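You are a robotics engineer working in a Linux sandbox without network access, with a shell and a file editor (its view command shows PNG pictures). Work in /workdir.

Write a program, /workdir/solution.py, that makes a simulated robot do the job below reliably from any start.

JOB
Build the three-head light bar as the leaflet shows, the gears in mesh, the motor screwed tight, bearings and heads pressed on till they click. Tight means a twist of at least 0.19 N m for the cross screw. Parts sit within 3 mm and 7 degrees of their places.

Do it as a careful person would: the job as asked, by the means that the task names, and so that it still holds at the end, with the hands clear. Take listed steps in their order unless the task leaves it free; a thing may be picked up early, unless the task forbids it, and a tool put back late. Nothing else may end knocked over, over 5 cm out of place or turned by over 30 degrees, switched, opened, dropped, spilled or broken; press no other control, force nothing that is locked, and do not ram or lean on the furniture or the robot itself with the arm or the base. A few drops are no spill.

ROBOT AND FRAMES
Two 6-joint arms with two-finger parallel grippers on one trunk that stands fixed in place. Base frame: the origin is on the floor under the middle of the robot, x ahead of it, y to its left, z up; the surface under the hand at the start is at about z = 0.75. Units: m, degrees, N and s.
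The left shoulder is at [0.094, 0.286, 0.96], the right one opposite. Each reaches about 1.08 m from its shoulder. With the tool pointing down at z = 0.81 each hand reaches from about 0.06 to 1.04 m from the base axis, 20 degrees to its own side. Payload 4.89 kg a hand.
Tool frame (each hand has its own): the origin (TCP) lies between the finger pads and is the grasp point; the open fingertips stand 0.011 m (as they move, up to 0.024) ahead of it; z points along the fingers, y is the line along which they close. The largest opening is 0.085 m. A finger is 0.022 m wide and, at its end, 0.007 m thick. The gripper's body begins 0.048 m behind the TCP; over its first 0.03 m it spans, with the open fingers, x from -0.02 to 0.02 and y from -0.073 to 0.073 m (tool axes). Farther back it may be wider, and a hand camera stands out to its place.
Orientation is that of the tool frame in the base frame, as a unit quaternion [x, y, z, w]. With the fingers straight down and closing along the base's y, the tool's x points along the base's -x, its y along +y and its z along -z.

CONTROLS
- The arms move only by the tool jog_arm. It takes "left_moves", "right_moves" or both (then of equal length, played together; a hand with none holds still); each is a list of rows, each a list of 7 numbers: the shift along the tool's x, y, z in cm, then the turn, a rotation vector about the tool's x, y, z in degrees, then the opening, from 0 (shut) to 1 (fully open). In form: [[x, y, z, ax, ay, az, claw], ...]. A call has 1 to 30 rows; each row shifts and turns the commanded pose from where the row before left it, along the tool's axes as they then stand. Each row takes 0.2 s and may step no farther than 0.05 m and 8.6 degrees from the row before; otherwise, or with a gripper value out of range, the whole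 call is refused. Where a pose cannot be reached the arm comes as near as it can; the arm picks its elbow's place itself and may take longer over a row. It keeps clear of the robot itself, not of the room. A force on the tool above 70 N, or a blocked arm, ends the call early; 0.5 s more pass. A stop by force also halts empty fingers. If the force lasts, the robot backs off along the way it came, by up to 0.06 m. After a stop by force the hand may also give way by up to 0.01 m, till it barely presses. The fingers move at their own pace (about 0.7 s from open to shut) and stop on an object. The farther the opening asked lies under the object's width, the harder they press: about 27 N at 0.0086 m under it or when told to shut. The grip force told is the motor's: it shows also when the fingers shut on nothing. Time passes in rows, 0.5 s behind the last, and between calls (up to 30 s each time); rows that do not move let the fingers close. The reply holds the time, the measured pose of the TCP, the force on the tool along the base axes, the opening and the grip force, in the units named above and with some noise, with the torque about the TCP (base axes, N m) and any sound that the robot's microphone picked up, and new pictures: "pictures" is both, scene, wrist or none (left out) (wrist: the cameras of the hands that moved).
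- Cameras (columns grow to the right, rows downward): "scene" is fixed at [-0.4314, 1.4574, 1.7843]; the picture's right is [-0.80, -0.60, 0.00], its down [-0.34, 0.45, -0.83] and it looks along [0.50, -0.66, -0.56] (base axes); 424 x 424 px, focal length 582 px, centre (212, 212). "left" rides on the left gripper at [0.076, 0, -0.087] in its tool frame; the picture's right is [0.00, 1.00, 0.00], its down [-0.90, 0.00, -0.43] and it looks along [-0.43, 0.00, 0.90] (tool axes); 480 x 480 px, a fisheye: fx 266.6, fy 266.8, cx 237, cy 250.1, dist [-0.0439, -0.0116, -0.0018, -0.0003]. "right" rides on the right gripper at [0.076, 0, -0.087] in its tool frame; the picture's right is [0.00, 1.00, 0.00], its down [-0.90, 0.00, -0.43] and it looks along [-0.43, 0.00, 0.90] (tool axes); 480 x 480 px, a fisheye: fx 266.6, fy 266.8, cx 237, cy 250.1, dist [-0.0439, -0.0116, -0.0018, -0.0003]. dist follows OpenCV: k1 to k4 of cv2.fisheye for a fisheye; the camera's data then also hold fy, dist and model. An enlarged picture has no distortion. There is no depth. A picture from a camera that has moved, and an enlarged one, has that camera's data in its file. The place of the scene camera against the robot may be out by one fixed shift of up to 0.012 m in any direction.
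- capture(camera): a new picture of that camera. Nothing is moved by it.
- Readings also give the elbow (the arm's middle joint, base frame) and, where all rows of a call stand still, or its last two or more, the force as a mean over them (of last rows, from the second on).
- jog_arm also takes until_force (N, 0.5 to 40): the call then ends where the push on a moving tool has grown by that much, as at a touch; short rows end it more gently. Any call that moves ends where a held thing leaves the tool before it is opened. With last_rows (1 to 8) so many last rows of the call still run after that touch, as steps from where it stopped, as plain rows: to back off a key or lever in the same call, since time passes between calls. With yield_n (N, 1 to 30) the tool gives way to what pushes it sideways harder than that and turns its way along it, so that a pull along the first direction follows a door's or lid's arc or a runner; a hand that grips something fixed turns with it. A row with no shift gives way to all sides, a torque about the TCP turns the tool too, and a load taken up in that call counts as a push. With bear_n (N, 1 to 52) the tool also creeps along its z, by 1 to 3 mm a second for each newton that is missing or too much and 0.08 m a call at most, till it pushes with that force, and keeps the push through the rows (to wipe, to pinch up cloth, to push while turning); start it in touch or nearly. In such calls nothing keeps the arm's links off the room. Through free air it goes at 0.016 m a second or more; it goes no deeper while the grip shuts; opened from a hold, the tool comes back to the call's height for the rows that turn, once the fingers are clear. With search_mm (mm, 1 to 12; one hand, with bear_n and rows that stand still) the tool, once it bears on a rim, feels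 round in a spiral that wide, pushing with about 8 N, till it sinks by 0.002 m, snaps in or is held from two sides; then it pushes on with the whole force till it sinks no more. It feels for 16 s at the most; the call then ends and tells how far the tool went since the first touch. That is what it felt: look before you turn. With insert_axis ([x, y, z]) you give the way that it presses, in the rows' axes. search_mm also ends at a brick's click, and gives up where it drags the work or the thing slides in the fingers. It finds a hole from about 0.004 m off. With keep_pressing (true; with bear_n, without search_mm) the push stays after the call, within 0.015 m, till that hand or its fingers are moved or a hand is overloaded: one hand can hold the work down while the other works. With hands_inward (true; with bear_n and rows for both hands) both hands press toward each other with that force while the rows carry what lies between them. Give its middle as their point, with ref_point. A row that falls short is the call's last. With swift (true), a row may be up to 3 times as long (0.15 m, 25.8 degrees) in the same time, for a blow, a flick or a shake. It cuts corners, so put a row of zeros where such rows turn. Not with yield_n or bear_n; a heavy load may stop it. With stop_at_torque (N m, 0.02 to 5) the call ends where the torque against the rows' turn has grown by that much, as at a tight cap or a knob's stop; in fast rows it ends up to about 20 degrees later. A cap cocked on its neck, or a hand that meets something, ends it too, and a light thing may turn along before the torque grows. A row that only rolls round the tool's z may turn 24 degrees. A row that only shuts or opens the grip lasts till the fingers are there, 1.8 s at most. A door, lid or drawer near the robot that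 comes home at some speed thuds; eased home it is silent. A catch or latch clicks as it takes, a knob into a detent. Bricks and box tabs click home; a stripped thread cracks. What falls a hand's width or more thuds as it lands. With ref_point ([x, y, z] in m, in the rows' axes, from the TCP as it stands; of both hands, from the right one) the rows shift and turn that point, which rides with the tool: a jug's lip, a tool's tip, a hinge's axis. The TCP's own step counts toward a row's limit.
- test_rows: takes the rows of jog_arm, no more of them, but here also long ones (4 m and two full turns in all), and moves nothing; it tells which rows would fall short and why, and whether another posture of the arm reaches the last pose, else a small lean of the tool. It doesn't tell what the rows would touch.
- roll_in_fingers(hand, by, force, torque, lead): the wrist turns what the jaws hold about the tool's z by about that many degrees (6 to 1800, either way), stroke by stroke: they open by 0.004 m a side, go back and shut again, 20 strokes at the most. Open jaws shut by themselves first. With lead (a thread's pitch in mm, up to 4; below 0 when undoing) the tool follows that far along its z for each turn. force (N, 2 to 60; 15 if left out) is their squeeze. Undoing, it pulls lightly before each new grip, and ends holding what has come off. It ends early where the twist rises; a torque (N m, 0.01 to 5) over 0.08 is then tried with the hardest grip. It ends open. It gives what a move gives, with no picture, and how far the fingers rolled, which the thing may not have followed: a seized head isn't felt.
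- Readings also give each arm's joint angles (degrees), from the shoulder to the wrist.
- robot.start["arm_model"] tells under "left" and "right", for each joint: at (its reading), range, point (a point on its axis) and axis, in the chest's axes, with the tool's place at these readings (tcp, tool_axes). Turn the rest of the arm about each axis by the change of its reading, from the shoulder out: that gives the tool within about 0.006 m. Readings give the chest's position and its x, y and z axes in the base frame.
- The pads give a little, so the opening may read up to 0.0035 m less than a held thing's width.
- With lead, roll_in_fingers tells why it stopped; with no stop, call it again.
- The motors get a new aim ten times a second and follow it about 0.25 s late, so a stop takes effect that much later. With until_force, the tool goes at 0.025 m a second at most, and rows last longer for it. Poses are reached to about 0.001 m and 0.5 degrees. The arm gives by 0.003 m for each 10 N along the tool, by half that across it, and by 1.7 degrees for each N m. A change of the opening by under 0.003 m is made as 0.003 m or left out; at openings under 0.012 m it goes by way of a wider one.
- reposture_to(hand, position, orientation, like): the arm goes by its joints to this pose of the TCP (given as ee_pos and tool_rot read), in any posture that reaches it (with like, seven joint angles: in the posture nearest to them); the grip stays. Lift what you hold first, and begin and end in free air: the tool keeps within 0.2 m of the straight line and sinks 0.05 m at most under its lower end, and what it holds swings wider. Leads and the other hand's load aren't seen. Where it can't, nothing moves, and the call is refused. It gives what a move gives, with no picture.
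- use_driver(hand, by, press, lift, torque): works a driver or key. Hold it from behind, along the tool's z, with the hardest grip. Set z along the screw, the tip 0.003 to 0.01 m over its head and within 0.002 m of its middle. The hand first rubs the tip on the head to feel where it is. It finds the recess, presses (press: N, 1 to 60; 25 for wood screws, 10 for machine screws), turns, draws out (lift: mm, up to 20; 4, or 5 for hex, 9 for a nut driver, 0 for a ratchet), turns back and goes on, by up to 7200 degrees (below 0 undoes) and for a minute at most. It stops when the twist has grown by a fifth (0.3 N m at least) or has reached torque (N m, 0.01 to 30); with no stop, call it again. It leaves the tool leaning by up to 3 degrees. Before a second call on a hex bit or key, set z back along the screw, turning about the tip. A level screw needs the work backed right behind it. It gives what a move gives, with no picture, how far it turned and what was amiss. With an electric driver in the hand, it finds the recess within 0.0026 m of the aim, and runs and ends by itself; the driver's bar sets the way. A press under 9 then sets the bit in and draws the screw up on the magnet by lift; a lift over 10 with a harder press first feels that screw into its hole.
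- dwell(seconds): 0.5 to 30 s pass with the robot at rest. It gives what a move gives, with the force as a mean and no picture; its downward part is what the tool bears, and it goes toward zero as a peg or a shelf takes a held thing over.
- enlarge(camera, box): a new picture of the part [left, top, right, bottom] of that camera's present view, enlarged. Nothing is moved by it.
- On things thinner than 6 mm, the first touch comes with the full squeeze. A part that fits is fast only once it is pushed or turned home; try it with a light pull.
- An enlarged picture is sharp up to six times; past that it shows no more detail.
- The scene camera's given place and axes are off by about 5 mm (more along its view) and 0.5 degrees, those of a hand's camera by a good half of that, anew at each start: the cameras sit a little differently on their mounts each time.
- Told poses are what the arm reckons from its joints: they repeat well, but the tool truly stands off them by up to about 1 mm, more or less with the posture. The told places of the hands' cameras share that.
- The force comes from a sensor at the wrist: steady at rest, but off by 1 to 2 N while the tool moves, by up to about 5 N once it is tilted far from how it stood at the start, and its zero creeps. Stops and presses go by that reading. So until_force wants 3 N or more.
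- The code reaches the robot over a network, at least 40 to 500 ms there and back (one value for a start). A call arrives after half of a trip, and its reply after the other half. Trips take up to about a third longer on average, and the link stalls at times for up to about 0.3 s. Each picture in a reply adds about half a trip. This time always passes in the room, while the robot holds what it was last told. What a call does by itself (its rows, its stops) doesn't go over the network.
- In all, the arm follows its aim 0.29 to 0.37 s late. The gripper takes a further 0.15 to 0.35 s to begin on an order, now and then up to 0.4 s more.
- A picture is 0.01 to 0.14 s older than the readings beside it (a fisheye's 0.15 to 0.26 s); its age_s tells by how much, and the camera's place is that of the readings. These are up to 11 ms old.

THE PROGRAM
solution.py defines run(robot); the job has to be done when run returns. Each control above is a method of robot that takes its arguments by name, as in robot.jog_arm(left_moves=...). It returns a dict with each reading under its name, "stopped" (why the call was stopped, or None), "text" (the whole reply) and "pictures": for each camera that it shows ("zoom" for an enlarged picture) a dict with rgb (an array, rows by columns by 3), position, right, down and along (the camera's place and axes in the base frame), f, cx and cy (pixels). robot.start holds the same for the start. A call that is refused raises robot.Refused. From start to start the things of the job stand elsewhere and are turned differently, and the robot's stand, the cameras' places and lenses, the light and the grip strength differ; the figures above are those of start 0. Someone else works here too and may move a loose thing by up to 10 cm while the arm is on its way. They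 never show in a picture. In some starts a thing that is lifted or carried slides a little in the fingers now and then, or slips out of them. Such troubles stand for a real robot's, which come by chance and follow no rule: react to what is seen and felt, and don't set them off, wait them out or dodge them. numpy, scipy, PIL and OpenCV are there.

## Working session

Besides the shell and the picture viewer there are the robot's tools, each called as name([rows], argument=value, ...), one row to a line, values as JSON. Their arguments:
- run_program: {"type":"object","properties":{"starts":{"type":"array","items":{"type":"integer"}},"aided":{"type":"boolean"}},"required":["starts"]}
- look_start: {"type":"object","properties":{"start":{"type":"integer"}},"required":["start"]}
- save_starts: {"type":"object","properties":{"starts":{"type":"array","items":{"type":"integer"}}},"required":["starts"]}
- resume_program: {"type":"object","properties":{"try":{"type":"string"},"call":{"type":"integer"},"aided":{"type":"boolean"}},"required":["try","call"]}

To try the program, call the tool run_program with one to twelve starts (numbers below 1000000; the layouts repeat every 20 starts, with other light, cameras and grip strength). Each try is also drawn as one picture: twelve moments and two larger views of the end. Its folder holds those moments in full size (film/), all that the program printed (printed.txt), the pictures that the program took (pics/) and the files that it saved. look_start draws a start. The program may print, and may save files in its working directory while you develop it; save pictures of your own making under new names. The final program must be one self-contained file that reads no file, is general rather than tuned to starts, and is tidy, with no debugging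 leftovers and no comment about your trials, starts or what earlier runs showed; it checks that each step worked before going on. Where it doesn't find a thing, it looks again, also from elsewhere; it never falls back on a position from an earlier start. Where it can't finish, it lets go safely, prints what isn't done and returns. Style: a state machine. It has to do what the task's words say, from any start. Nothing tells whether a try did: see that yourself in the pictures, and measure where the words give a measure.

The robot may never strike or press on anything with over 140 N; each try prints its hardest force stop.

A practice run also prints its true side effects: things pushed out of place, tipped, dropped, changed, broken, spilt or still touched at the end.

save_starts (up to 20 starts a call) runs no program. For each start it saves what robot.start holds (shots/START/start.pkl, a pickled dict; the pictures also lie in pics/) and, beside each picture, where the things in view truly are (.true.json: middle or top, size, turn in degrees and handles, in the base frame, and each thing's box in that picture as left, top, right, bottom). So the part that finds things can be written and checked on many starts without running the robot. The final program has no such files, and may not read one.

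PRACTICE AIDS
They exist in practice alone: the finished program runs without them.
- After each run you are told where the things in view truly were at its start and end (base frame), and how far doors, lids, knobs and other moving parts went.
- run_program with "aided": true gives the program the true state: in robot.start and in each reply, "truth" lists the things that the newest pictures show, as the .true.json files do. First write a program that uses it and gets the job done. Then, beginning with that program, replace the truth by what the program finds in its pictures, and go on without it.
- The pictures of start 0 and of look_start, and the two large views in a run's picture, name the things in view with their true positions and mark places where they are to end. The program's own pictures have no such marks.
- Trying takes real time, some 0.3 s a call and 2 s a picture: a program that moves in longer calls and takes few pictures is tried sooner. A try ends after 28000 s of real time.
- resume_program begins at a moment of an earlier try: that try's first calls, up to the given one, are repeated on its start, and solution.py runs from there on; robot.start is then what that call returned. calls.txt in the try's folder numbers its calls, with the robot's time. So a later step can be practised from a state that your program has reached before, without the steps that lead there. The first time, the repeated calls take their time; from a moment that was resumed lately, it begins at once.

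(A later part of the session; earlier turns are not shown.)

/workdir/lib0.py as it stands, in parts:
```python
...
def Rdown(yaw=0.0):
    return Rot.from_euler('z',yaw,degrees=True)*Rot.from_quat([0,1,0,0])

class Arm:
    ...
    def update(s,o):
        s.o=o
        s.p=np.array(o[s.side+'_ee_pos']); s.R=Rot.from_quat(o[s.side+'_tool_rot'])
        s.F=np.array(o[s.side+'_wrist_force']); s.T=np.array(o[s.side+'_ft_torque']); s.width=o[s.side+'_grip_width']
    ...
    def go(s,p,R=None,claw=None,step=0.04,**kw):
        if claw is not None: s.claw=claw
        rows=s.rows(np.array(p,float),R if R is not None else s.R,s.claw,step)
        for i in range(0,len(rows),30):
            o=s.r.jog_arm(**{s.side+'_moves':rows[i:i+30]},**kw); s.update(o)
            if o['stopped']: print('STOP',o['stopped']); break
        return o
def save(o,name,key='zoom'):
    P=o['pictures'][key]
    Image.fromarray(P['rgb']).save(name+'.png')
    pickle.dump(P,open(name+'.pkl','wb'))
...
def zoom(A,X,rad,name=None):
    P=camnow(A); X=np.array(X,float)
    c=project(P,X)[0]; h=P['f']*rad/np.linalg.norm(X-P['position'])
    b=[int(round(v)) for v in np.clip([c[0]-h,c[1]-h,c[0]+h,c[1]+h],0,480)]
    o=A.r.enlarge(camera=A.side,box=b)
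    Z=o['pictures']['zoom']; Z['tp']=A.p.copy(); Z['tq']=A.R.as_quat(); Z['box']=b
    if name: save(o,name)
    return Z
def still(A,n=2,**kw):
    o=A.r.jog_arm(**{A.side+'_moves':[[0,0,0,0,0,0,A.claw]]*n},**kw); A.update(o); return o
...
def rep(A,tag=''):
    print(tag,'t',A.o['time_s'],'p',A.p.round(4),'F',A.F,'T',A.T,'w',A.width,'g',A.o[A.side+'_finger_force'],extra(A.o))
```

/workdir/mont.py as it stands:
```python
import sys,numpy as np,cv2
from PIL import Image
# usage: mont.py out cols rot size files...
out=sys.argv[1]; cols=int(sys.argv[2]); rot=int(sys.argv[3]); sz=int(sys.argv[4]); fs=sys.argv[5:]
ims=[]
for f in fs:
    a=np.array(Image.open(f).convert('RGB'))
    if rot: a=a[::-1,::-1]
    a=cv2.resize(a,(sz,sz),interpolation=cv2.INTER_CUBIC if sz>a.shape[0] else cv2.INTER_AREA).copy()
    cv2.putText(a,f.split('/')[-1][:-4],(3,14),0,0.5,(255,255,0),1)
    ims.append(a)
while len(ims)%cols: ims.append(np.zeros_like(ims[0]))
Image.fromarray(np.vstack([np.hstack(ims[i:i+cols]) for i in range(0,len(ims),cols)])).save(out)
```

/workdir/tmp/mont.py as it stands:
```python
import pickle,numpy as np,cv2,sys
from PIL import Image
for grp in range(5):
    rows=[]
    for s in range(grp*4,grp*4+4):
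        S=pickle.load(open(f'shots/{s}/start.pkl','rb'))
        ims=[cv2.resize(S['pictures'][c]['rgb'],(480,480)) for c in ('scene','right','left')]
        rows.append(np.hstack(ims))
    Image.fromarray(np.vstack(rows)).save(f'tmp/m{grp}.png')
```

run_program(starts=[0], aided=true)

```text
start 0: the program ran to its end; ended at 82 s after 67 calls; force stops 0; side effects: none; picture: runs/004_start0/film.png
truly, at the start (base frame, m): short bar chassis middle [0.563, 0.255, 0.783], turned -89.0 degrees; geared spindle middle [0.81, 0.548, 0.785], turned 124.0 degrees; geared spindle middle [0.439, 0.401, 0.785], turned 64.0 degrees; geared spindle middle [0.42, 0.533, 0.785], turned -135.0 degrees; idler gear middle [0.707, 0.381, 0.76], turned -46.0 degrees; motor sleeve middle [0.444, 0.2, 0.763], turned 49.0 degrees; end block middle [0.718, 0.29, 0.768], turned -57.0 degrees; idler gear middle [0.747, 0.138, 0.76], turned -29.0 degrees; motor sleeve middle [0.758, 0.065, 0.763], turned -44.0 degrees; end block middle [0.67, 0.175, 0.768], turned 2.0 degrees; drive motor middle [0.465, 0.729, 0.772], turned -157.0 degrees; ball bearing middle [0.498, 0.58, 0.756], turned -11.0 degrees; beam head middle [0.422, -0.107, 0.77], turned 120.0 degrees; ball bearing middle [0.735, 0.533, 0.756], turned -36.0 degrees; beam head middle [0.549, -0.04, 0.77], turned -2.0 degrees; ball bearing middle [0.642, 0.726, 0.756], turned -75.0 degrees
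truly, at the end (base frame, m): short bar chassis middle [0.563, 0.255, 0.783], turned -89.0 degrees; geared spindle middle [0.81, 0.548, 0.785], turned 124.0 degrees; geared spindle middle [0.439, 0.401, 0.785], turned 64.0 degrees; geared spindle middle [0.42, 0.533, 0.785], turned -135.0 degrees; idler gear middle [0.707, 0.381, 0.76], turned -46.0 degrees; motor sleeve middle [0.444, 0.2, 0.763], turned 49.0 degrees; end block middle [0.718, 0.29, 0.768], turned -57.0 degrees; idler gear middle [0.747, 0.138, 0.76], turned -29.0 degrees; motor sleeve middle [0.758, 0.065, 0.763], turned -44.0 degrees; end block middle [0.67, 0.175, 0.768], turned 2.0 degrees; drive motor middle [0.465, 0.729, 0.772], turned -157.0 degrees; ball bearing middle [0.498, 0.58, 0.756], turned -11.0 degrees; beam head middle [0.422, -0.107, 0.77], turned 120.0 degrees; ball bearing middle [0.735, 0.533, 0.756], turned -36.0 degrees; beam head middle [0.549, -0.04, 0.77], turned -2.0 degrees; ball bearing middle [0.642, 0.726, 0.756], turned -75.0 degrees
spindle t 6.7 p [0.886  0.5485 0.8401] F [0.3 0.  0.2] T [0.   0.04 0.  ] w 0.0852 g 0.1 []
spindle t 10.1 p [0.7099 0.5479 0.845 ] F [-0.1  0.7 -1.5] T [-0.1  -0.14 -0.07] w 0.0852 g 0.1 []
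bearing t 15.8 p [0.7183 0.7265 0.8402] F [0.2 0.  0.2] T [ 0.02  0.03 -0.01] w 0.0852 g 0.1 []
bearing t 19.1 p [0.5421 0.7256 0.8442] F [ 0.1  0.5 -1.2] T [-0.08 -0.1  -0.05] w 0.0852 g 0.1 []
motor t 24.9 p [0.5348 0.7587 0.8396] F [0.5 0.5 0.2] T [-0.06  0.07  0.01] w 0.0852 g 0.1 []
motor t 28.2 p [0.3729 0.6898 0.8453] F [ 0.3  0.8 -0.9] T [-0.11 -0.07 -0.04] w 0.0852 g 0.1 []
idler t 35.8 p [0.7833 0.3819 0.8394] F [ 0.6 -0.2  0.5] T [0.03 0.08 0.01] w 0.0852 g 0.1 []
idler t 39.3 p [0.6062 0.3811 0.8449] F [-0.1  0.6 -1.2] T [-0.08 -0.13 -0.05] w 0.0852 g 0.1 []
block t 47.0 p [0.7939 0.2891 0.8405] F [0.7 0.  0.3] T [0.01 0.11 0.01] w 0.0852 g 0.1 []
block t 52.1 p [0.6181 0.2899 0.8453] F [-0.1  0.4 -1.2] T [-0.06 -0.11 -0.04] w 0.0852 g 0.1 []
sleeve t 58.5 p [0.4824 0.134  0.8405] F [ 0.4 -0.1  0.8] T [0.02 0.05 0.01] w 0.0852 g 0.0 []
sleeve t 61.8 p [0.3943 0.2866 0.8443] F [ 0.4 -0.8 -0.4] T [ 0.09  0.05 -0.01] w 0.0852 g 0.1 []
posts t 67.8 p [0.5765 0.3105 0.8405] F [ 0.4 -0.3  0.5] T [0.06 0.07 0.01] w 0.0852 g 0.1 []
posts t 71.3 p [0.5453 0.4833 0.8452] F [ 0.7 -1.2  0.3] T [ 0.18  0.13 -0.05] w 0.0852 g 0.0 []
mid t 77.8 p [0.6334 0.2539 0.8407] F [ 0.4 -0.2  0.6] T [0.03 0.05 0.02] w 0.0852 g 0.1 []
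mid t 81.3 p [0.4701 0.3142 0.8455] F [ 0.2  0.3 -1.1] T [-0.06 -0.04 -0.05] w 0.0852 g 0.1 []
dict_keys(['stopped', 'text', 'time_s', 'left_ee_pos', 'left_tool_rot', 'left_wrist_force', 'left_mean force', 'left_ft_torque', 'left_grip_width', 'left_finger_force', 'left_joint angles', 'left_elbow', 'right_ee_pos', 'right_tool_rot', 'right_wrist_force', 'right_mean force', 'right_ft_torque', 'right_grip_width', 'right_finger_force', 'right_joint angles', 'right_elbow', "left joints allow a turn about the tool's z of", 'chest position', 'chest axes', 'truth', 'pictures'])
dict_keys(['stopped', 'text', 'taken', 'truth', 'pictures'])
dict_keys(['stopped', 'text', '6.72 times; it has an f, cx and cy of its own', 'truth', 'pictures']) (480, 480, 3) 6.72 times; it has an f, cx and cy of its own
dict_keys(['stopped', 'text', '6.72 times; it has an f, cx and cy of its own', 'truth', 'pictures']) (480, 480, 3) 6.72 times; it has an f, cx and cy of its own
```

```bash
cd /workdir/runs/004_start0; python3 ../../mont.py ../../tmp/a.png 4 1 480 {spindle,bearing,motor,idler}_top.png {spindle,bearing,motor,idler}_side.png;  python3 ../../mont.py ../../tmp/b.png 4 1 480 {block,sleeve,posts,mid}_top.png {block,sleeve,posts,mid}_side.png
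```

```text
(no output)
```

View /workdir/tmp/a.png

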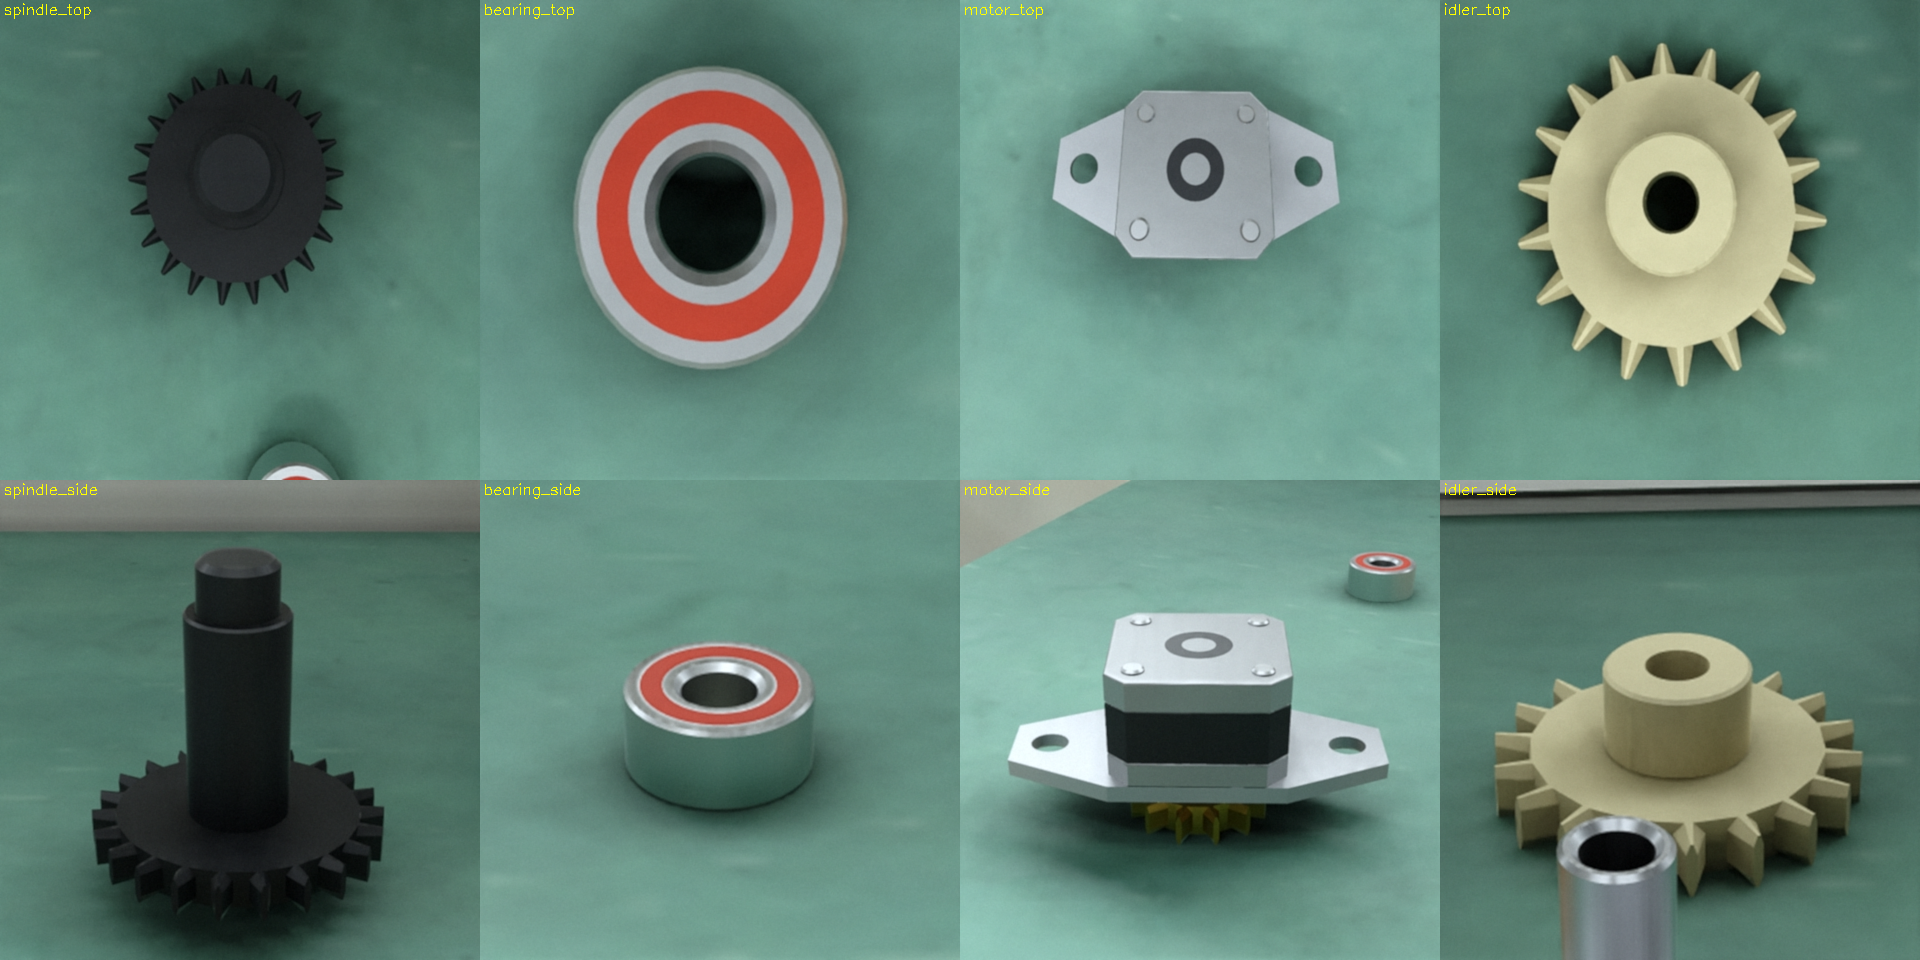

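View /workdir/tmp/b.png

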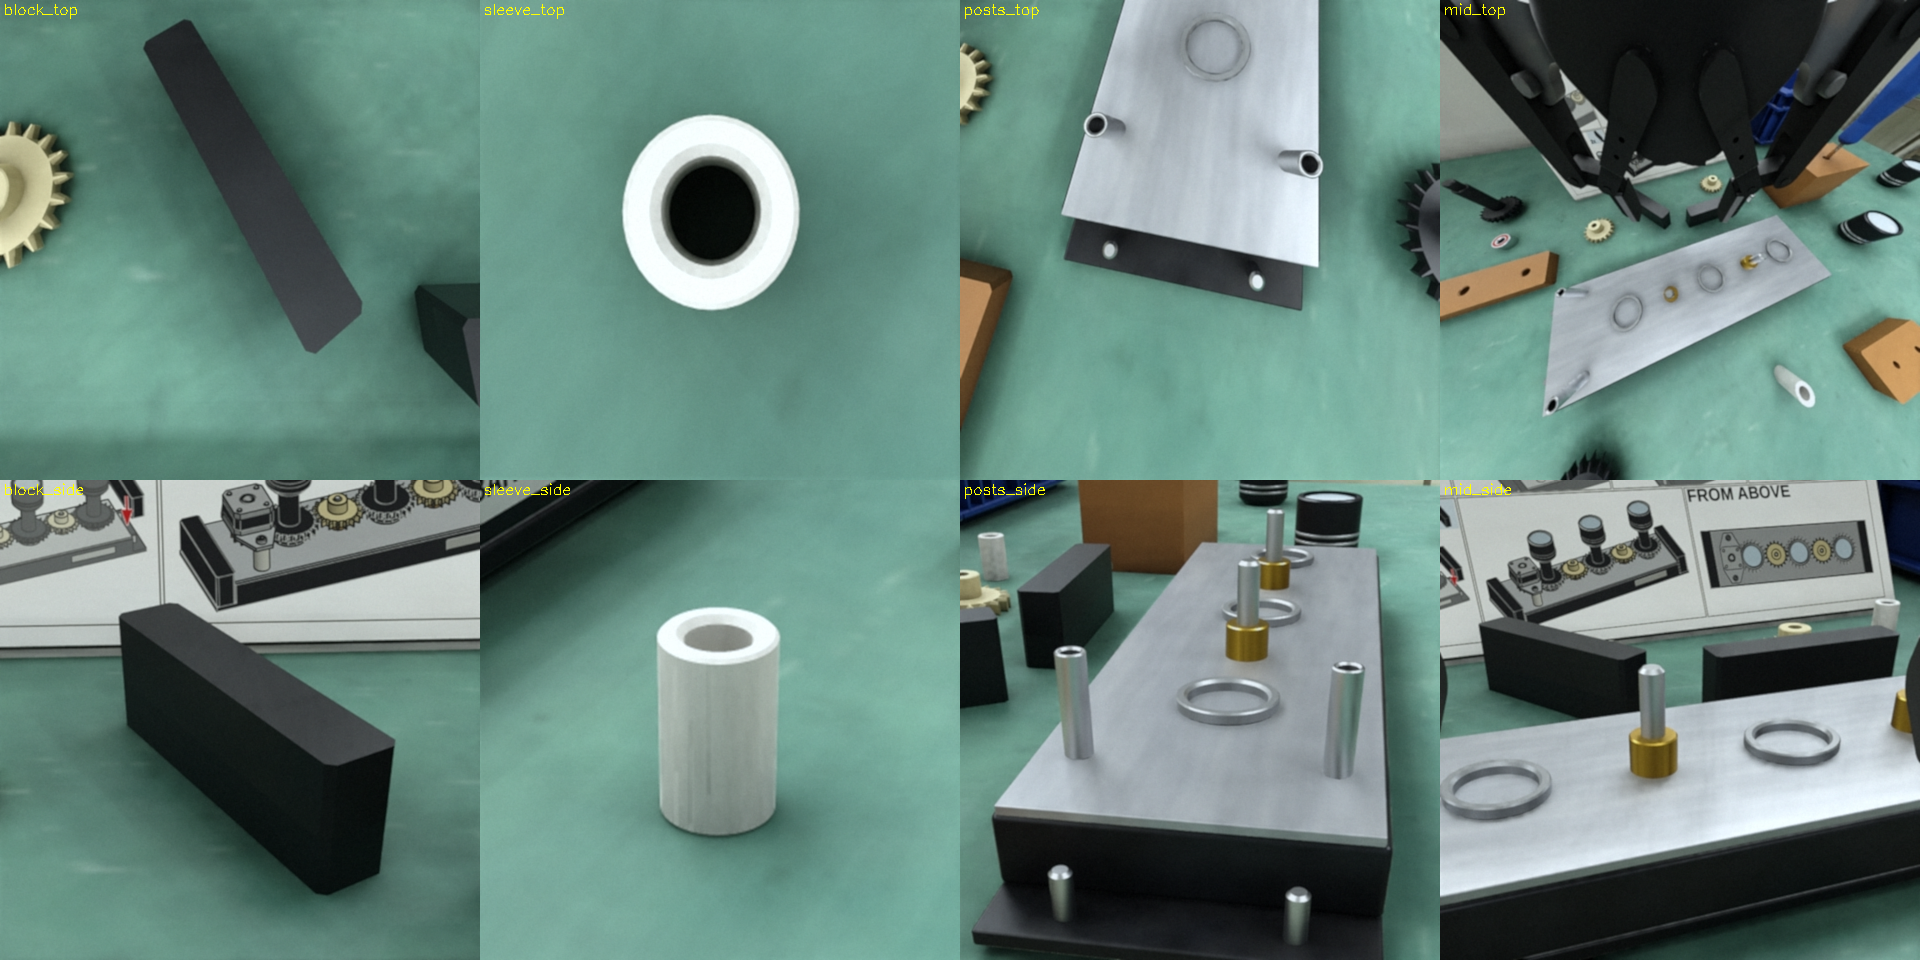

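```bash
cd /workdir; cat >> lib0.py <<'E'
def rays(P,uv):
    uv=np.atleast_2d(uv).astype(float)
    x=(uv[:,0]-P['cx'])/P['f']; y=(uv[:,1]-P['cy'])/P.get('fy',P['f'])
    if P.get('model')=='fisheye':
        td=np.hypot(x,y)+1e-12; t=td.copy(); k=P['dist']
        for _ in range(10): t=td/(1+k[0]*t**2+k[1]*t**4+k[2]*t**6+k[3]*t**8)
        d=np.c_[np.sin(t)*x/td,np.sin(t)*y/td,np.cos(t)]
    else:
        d=np.c_[x,y,np.ones(len(x))]; d/=np.linalg.norm(d,axis=1)[:,None]
    return d@np.array([P['right'],P['down'],P['along']])
def onplane(P,uv,z):
    d=rays(P,uv); return P['position']+d*((z-P['position'][2])/d[:,2])[:,None]
def tri(obs):
    A=np.zeros((3,3));b=np.zeros(3)
    for P,uv in obs:
        d=rays(P,uv)[0]; M=np.eye(3)-np.outer(d,d); A+=M; b+=M@P['position']
    return np.linalg.solve(A,b)
E
python3 -c "
from lib0 import *
import glob
S=pickle.load(open('shots/0/start.pkl','rb'))['pictures']
P0=dict(S['left']); P0.update(right=np.array([1,0,0]),down=np.array([0,1,0]),along=np.array([0,0,1]))
for f in sorted(glob.glob('runs/004_start0/*.pkl')):
    Z=pickle.load(open(f,'rb')); b=Z['box']
    d=rays(P0,[[b[0],b[1]],[b[2],b[1]],[b[0],b[3]],[b[2],b[3]]]); t=d[:,:2]/d[:,2:]
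    print(f[16:-4],b,t.min(0).round(3),t.max(0).round(3),'got',np.round([-Z['cx']/Z['f'],-Z['cy']/Z['f'],(480-Z['cx'])/Z['f'],(480-Z['cy'])/Z['f']],3), (Rot.from_quat(Z['tq']).inv().apply(Z['position']-Z['tp'])).round(4))
print(onplane(S['right'],[[310,224]],0.765),onplane(S['right'],[[193,210]],0.79))
A=pickle.load(open('runs/002_start0/left_a.pkl','rb'))
print(onplane(A,[[85,51]],0.765),onplane(A,[[79,148],[404,137]],0.75))
print('driver top',tri([(S['right'],[431,321]),(S['scene'],[215,111])]),'hole',tri([(S['right'],[381,261]),(S['left'],[14,285])]))
print('leaf top',tri([(A,[380,362]),(S['scene'],[54,111])]))
"

```

```text
bearing_side [216, 245, 260, 289] [-0.08  -0.019] [0.087 0.147] got [-0.13  -0.07   0.138  0.198] [ 0.0764 -0.0003 -0.0869]
bearing_top [205, 102, 268, 164] [-0.138 -0.636] [ 0.133 -0.338] got [-0.152 -0.637  0.148 -0.336] [ 0.0768 -0.0004 -0.0866]
block_side [170, 211, 304, 345] [-0.271 -0.151] [0.271 0.384] got [-0.271 -0.155  0.271  0.388] [ 0.0764 -0.0005 -0.0872]
block_top [139, 33, 339, 234] [-0.563 -1.257] [ 0.591 -0.064] got [-0.583 -1.256  0.613 -0.06 ] [ 0.0767 -0.0002 -0.0867]
idler_side [203, 236, 273, 306] [-0.131 -0.053] [0.138 0.215] got [-0.13  -0.053  0.138  0.215] [ 0.0764 -0.0006 -0.087 ]
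idler_top [185, 82, 287, 184] [-0.237 -0.764] [ 0.227 -0.257] got [-0.26  -0.764  0.251 -0.253] [ 0.0768 -0.0003 -0.0871]
mid_side [155, 218, 318, 382] [-0.355 -0.126] [0.351 0.571] got [-0.355 -0.13   0.351  0.576] [ 0.0765 -0.0004 -0.0868]
mid_top [102, 0, 374, 271] [-1.112 -2.082] [1.141 0.088] got [-2.143 -2.143  2.147  2.147] [ 0.0765 -0.0004 -0.0868]
motor_side [175, 220, 299, 344] [-0.25  -0.116] [0.25  0.378] got [-0.25  -0.119  0.25   0.381] [ 0.0768 -0.0005 -0.0868]
motor_top [141, 39, 331, 229] [-0.534 -1.173] [ 0.521 -0.083] got [-0.553 -1.172  0.541 -0.079] [ 0.0767 -0.0003 -0.0871]
posts_side [168, 230, 308, 370] [-0.289 -0.078] [0.298 0.503] got [-0.289 -0.081  0.299  0.507] [ 0.0758 -0.0004 -0.0869]
posts_top [120, 17, 353, 251] [-0.774 -1.541] [0.765 0.004] got [-0.776 -1.54   0.768  0.004] [ 0.076  -0.0007 -0.0871]
sleeve_side [215, 251, 260, 296] [-0.084  0.003] [0.088 0.174] got [-0.132 -0.045  0.136  0.223] [ 0.0762 -0.0006 -0.0867]
sleeve_top [204, 101, 269, 166] [-0.142 -0.642] [ 0.138 -0.33 ] got [-0.159 -0.642  0.155 -0.328] [ 0.0761 -0.0003 -0.0867]
spindle_side [185, 244, 289, 347] [-0.209 -0.023] [0.209 0.389] got [-0.209 -0.026  0.209  0.392] [ 0.0765 -0.0006 -0.087 ]
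spindle_top [152, 49, 321, 218] [-0.445 -1.051] [ 0.439 -0.126] got [-0.468 -1.051  0.462 -0.121] [ 0.0768 -0.0006 -0.0866]
[[ 0.64612443 -0.10551224  0.765     ]] [[ 0.62044436 -0.25266166  0.79      ]]
[[0.68050837 0.08571292 0.765     ]] [[0.83093113 0.00433679 0.75      ]
 [0.80385754 0.43623095 0.75      ]]
driver top [ 0.67031231 -0.02513021  0.95283608] hole [ 0.66750283 -0.02218071  0.82481548]
leaf top [0.95798078 0.4259647  1.03203136]
```

```bash
cd /workdir; cat > exp1.py <<'E'
import time
def run(robot):
    L=Arm(robot,'left'); R=Arm(robot,'right')
    T0=time.time()
    def look(A,name,X,rad,yaw=0,h=0.09,zs=0.845):
        X=np.array(X)
        d=Rot.from_euler('z',yaw,degrees=True).apply([1,0,0])
        A.go([A.p[0],A.p[1],max(A.p[2],1.0)])
        A.go(np.r_[(X+0.076*d)[:2],1.0],Rdown(yaw))
        A.go(np.r_[(X+0.076*d)[:2],0.75+h]); still(A); rep(A,name)
        zoom(A,X,rad,name+'_top')
        Rt=Rot.from_euler('z',yaw,degrees=True)*Rot.from_euler('y',-30,degrees=True)*Rdown(0)
        A.go(np.r_[(X-0.06*d)[:2],zs],Rt); still(A); rep(A,name)
        zoom(A,X,rad,name+'_side')
    look(R,'head',[0.62,-0.2527,0.77],0.035)
    look(R,'screw',[0.646,-0.1055,0.758],0.015,yaw=-40,h=0.04,zs=0.80)
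    R.go([0.55,-0.15,0.95]); 
    R.go([0.56,-0.12,0.95],Rot.from_euler('z',40,degrees=True)*Rot.from_euler('y',-45,degrees=True)*Rdown(0)); still(R)
    zoom(R,[0.67,-0.024,0.86],0.11,'driver_side')
    zoom(R,[0.67,-0.024,0.90],0.06,'driver_side2')
    R.go([0.6,-0.1,1.02],Rdown(0)); R.go([0.745,-0.024,1.0]); still(R)
    zoom(R,[0.67,-0.024,0.95],0.04,'driver_top')
    R.go([0.5,-0.35,1.05])
    print('real',time.time()-T0)
    L.go([0.6,0.3,0.92]); rep(L,'arrive')
    for i in range(4):
        o=robot.capture(camera='left'); P=o['pictures']['left']; print(P['position'],P['along'],P['age_s'])
    print('real',time.time()-T0)
    for i in range(5):
        o=still(L,1,pictures='wrist'); rep(L); 
        P=o['pictures']['left']; print(P['position'],P['along'],P['age_s'])
    print('real',time.time()-T0)
    for i in range(6):
        L.update(robot.jog_arm(left_moves=[[4*(-1)**i,0,0,0,0,0,1]]*3)); rep(L)
    print('real',time.time()-T0)
    L.update(robot.dwell(seconds=10)); rep(L)
    print('real',time.time()-T0)
    print(robot.test_rows(left_moves=[[-80,0,0,0,0,0,1]])['text'])
    print(robot.test_rows(left_moves=[[-10,0,0,0,0,0,1]]))
    k=0
    for (x,y,z,yaw) in [(0.6,0.38,0.87,0),(0.563,0.42,0.87,90),(0.52,0.40,0.87,150),(0.563,0.34,0.87,-90),(0.53,0.24,0.87,-140),(0.61,0.25,0.87,0),(0.563,0.28,0.87,90),(0.563,0.17,0.87,90),(0.6,0.13,0.87,0),(0.6,0.25,1.02,0),(0.563,0.22,1.02,-90)]:
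        L.go([x,y,z],Rdown(yaw)); still(L,4)
        o=robot.enlarge(camera='left',box=[130,70,344,280]); o['pictures']['zoom'].update(tp=L.p,tq=L.R.as_quat()); save(o,f'ch{k}'); k+=1
    print('real',time.time()-T0)
E
cat lib0.py exp1.py > solution.py
```

```text
(no output)
```

run_program(starts=[0], aided=true)

```text
start 0: the program ran to its end; ended at 109 s after 78 calls; force stops 0; side effects: lb tools was pushed out of place; picture: runs/005_start0/film.png
truly, at the start (base frame, m): short bar chassis middle [0.563, 0.255, 0.783], turned -89.0 degrees; geared spindle middle [0.81, 0.548, 0.785], turned 124.0 degrees; geared spindle middle [0.439, 0.401, 0.785], turned 64.0 degrees; geared spindle middle [0.42, 0.533, 0.785], turned -135.0 degrees; idler gear middle [0.707, 0.381, 0.76], turned -46.0 degrees; motor sleeve middle [0.444, 0.2, 0.763], turned 49.0 degrees; end block middle [0.718, 0.29, 0.768], turned -57.0 degrees; idler gear middle [0.747, 0.138, 0.76], turned -29.0 degrees; motor sleeve middle [0.758, 0.065, 0.763], turned -44.0 degrees; end block middle [0.67, 0.175, 0.768], turned 2.0 degrees; drive motor middle [0.465, 0.729, 0.772], turned -157.0 degrees; ball bearing middle [0.498, 0.58, 0.756], turned -11.0 degrees; beam head middle [0.422, -0.107, 0.77], turned 120.0 degrees; ball bearing middle [0.735, 0.533, 0.756], turned -36.0 degrees; beam head middle [0.549, -0.04, 0.77], turned -2.0 degrees; ball bearing middle [0.642, 0.726, 0.756], turned -75.0 degrees
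truly, at the end (base frame, m): short bar chassis middle [0.563, 0.255, 0.783], turned -89.0 degrees; geared spindle middle [0.81, 0.548, 0.785], turned 124.0 degrees; geared spindle middle [0.439, 0.401, 0.785], turned 64.0 degrees; geared spindle middle [0.42, 0.533, 0.785], turned -135.0 degrees; idler gear middle [0.707, 0.381, 0.76], turned -46.0 degrees; motor sleeve middle [0.444, 0.2, 0.763], turned 49.0 degrees; end block middle [0.718, 0.29, 0.768], turned -57.0 degrees; idler gear middle [0.747, 0.138, 0.76], turned -29.0 degrees; motor sleeve middle [0.758, 0.065, 0.763], turned -44.0 degrees; end block middle [0.67, 0.175, 0.768], turned 2.0 degrees; drive motor middle [0.465, 0.729, 0.772], turned -157.0 degrees; ball bearing middle [0.498, 0.58, 0.756], turned -11.0 degrees; beam head middle [0.422, -0.107, 0.77], turned 120.0 degrees; ball bearing middle [0.735, 0.533, 0.756], turned -36.0 degrees; beam head middle [0.549, -0.04, 0.77], turned -2.0 degrees; ball bearing middle [0.642, 0.726, 0.756], turned -75.0 degrees
 at the shoulder); short by 0.446 m and 0.0 degrees; no clear posture reaches the last pose from here)
{'stopped': None, 'text': 'every row is in reach', 'every row is in reach': '', 'truth': [{'name': 'short bar chassis', 'centre': [0.563, 0.255, 0.783], 'size': [0.368, 0.104, 0.067], 'yaw': -89.0, 'tilt': 0, 'foot_top_z': [0.75, 0.817]}, {'name': 'geared spindle', 'centre': [0.81, 0.548, 0.785], 'size': [0.061, 0.061, 0.07], 'yaw': 124.0, 'tilt': 0, 'foot_top_z': [0.75, 0.82]}, {'name': 'geared spindle', 'centre': [0.439, 0.401, 0.785], 'size': [0.061, 0.061, 0.07], 'yaw': 64.0, 'tilt': 0, 'foot_top_z': [0.75, 0.82]}, {'name': 'geared spindle', 'centre': [0.42, 0.533, 0.785], 'size': [0.061, 0.061, 0.07], 'yaw': -135.0, 'tilt': 0, 'foot_top_z':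 [0.75, 0.82]}, {'name': 'idler gear', 'centre': [0.707, 0.381, 0.76], 'size': [0.05, 0.051, 0.02], 'yaw': -46.0, 'tilt': 0, 'foot_top_z': [0.75, 0.77]}, {'name': 'motor sleeve', 'centre': [0.444, 0.2, 0.763], 'size': [0.016, 0.016, 0.027], 'yaw': 49.0, 'tilt': 0, 'foot_top_z': [0.75, 0.777]}, {'name': 'end block', 'centre': [0.718, 0.29, 0.768], 'size': [0.02, 0.104, 0.036], 'yaw': -57.0, 'tilt': 0, 'foot_top_z': [0.75, 0.786]}, {'name': 'idler gear', 'centre': [0.747, 0.138, 0.76], 'size': [0.05, 0.051, 0.02], 'yaw': -29.0, 'tilt': 0, 'foot_top_z': [0.75, 0.77]}, {'name': 'motor sleeve', 'centre': [0.758, 0.065, 0.763], 'size': [0.016, 0.016, 0.027], 'yaw': -44.0, 'tilt': 0, 'foot_top_z': [0.75, 0.777]}, {'name': 'end block', 'centre': [0.67, 0.175, 0.768], 'size': [0.02, 0.104, 0.036], 'yaw': 2.0, 'tilt': 0, 'foot_top_z': [0.75, 0.786]}, {'name': 'drive motor', 'centre': [0.465, 0.729, 0.772], 'size': [0.042, 0.092, 0.045], 'yaw': -157.0, 'tilt': 0, 'foot_top_z': [0.75, 0.795]}, {'name': 'ball bearing', 'centre': [0.498, 0.58, 0.756], 'size': [0.026, 0.026, 0.012], 'yaw': -11.0, 'tilt': 0, 'foot_top_z': [0.75, 0.762]}, {'name': 'beam head', 'centre': [0.422, -0.107, 0.77], 'size': [0.046, 0.046, 0.04], 'yaw': 120.0, 'tilt': 0, 'foot_top_z': [0.75, 0.79]}, {'name': 'ball bearing', 'centre': [0.735, 0.533, 0.756], 'size': [0.026, 0.026, 0.012], 'yaw': -36.0, 'tilt': 0, 'foot_top_z': [0.75, 0.762]}, {'name': 'beam head', 'centre': [0.549, -0.04, 0.77], 'size': [0.046, 0.046, 0.04], 'yaw': -2.0, 'tilt': 0, 'foot_top_z': [0.75, 0.79]}, {'name': 'ball bearing', 'centre': [0.642, 0.726, 0.756], 'size': [0.026, 0.026, 0.012], 'yaw': -75.0, 'tilt': 0, 'foot_top_z': [0.75, 0.762]}], 'pictures': {}}
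real 132.2914524078369
```

```bash
cd /workdir/runs/005_start0; cut -c1-300 printed.txt; python3 ../../mont.py ../../tmp/a.png 4 1 480 head_top.png head_side.png screw_top.png screw_side.png driver_side.png driver_side2.png driver_top.png ch0.png
```

```text
head t 5.6 p [ 0.6961 -0.2533  0.8408] F [ 0.3 -0.4  0.4] T [0.05 0.05 0.  ] w 0.0852 g 0.1 []
head t 8.9 p [ 0.5603 -0.2523  0.8452] F [-0.2  0.1  0.8] T [-0.05  0.05  0.  ] w 0.0852 g 0.1 []
screw t 16.1 p [ 0.7033 -0.155   0.7896] F [0.2 0.4 0.8] T [-0.08  0.05  0.01] w 0.0852 g 0.0 []
screw t 19.2 p [ 0.6009 -0.0682  0.8016] F [ 1.4 -5.9  3.2] T [ 0.22  0.05 -0.2 ] w 0.0844 g 0.1 []
real 42.50542187690735
arrive t 36.5 p [0.5998 0.2992 0.9194] F [0.2 0.3 0.3] T [-0.05  0.02  0.01] w 0.0852 g 0.0 []
[0.5234 0.2989 1.0067] [ 0.4293  0.0015 -0.9032] 0.213
[0.5233 0.2991 1.0068] [ 4.301e-01  9.000e-04 -9.028e-01] 0.209
[0.5233 0.2991 1.0068] [ 4.304e-01  7.000e-04 -9.026e-01] 0.196
[0.5233 0.2992 1.0068] [ 4.305e-01  8.000e-04 -9.026e-01] 0.216
real 50.17655324935913
 t 38.4 p [0.5999 0.2997 0.9198] F [0.5 0.2 0.2] T [-0.03  0.07  0.01] w 0.0852 g 0.0 []
[0.5233 0.2992 1.0068] [ 4.304e-01  8.000e-04 -9.026e-01] 0.198
 t 39.4 p [0.5999 0.2997 0.9198] F [0.3 0.1 0.4] T [-0.01  0.05  0.01] w 0.0852 g 0.0 []
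[0.5233 0.2992 1.0068] [ 4.304e-01  8.000e-04 -9.026e-01] 0.191
 t 40.5 p [0.5999 0.2997 0.9198] F [0.3 0.3 0.3] T [-0.05  0.05  0.02] w 0.0852 g 0.1 []
[0.5233 0.2992 1.0068] [ 4.304e-01  8.000e-04 -9.026e-01] 0.196
 t 41.5 p [0.5999 0.2997 0.9198] F [0.4 0.4 0.4] T [-0.06  0.06  0.01] w 0.0852 g 0.0 []
[0.5233 0.2992 1.0068] [ 4.304e-01  8.000e-04 -9.026e-01] 0.212
 t 42.6 p [0.5999 0.2997 0.9198] F [0.5 0.3 0.4] T [-0.05  0.07  0.01] w 0.0852 g 0.0 []
[0.5233 0.2992 1.0068] [ 4.304e-01  8.000e-04 -9.026e-01] 0.205
real 60.65931844711304
 t 44.0 p [0.4794 0.3    0.9197] F [ 0.8 -0.1  0.1] T [0.03 0.11 0.  ] w 0.0852 g 0.1 []
 t 45.4 p [0.5999 0.2997 0.92  ] F [ 0.2  0.2 -0.2] T [-0.03  0.03  0.01] w 0.0852 g 0.1 []
 t 46.8 p [0.4799 0.2999 0.9201] F [ 0.5  0.2 -0.2] T [-0.01  0.08  0.01] w 0.0852 g 0.1 []
 t 49.0 p [0.5992 0.3003 0.9207] F [ 0.4  0.2 -0.1] T [-0.02  0.05  0.  ] w 0.0852 g 0.1 []
 t 51.2 p [0.4799 0.2999 0.92  ] F [0.8 0.1 0.4] T [0.   0.11 0.  ] w 0.0852 g 0.2 []
 t 52.8 p [0.6003 0.2999 0.9197] F [-0.2 -0.4  0.4] T [ 0.05 -0.03 -0.01] w 0.0852 g 0.1 []
real 70.16170573234558
 t 63.4 p [0.6  0.3  0.92] F [0.  0.  0.1] T [ 0.   -0.01  0.01] w 0.0852 g 0.0 []
real 77.9580454826355
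left hand would fall short: row 1 (row 1: joint 3 at its end (1 is at the shoulder); short by 0.446 m and 0.0 degrees; no clear posture reaches the last pose from here)
{'stopped': None, 'text': 'every row is in reach', 'every row is in reach': '', 'truth': [{'name': 'short bar chassis', 'centre': [0.563, 0.255, 0.783], 'size': [0.368, 0.104, 0.067], 'yaw': -89.0, 'tilt': 0, 'foot_top_z': [0.75, 0.817]}, {'name': 'geared spindle', 'centre': [0.81, 0.548, 0.785], 's
real 132.2914524078369
```

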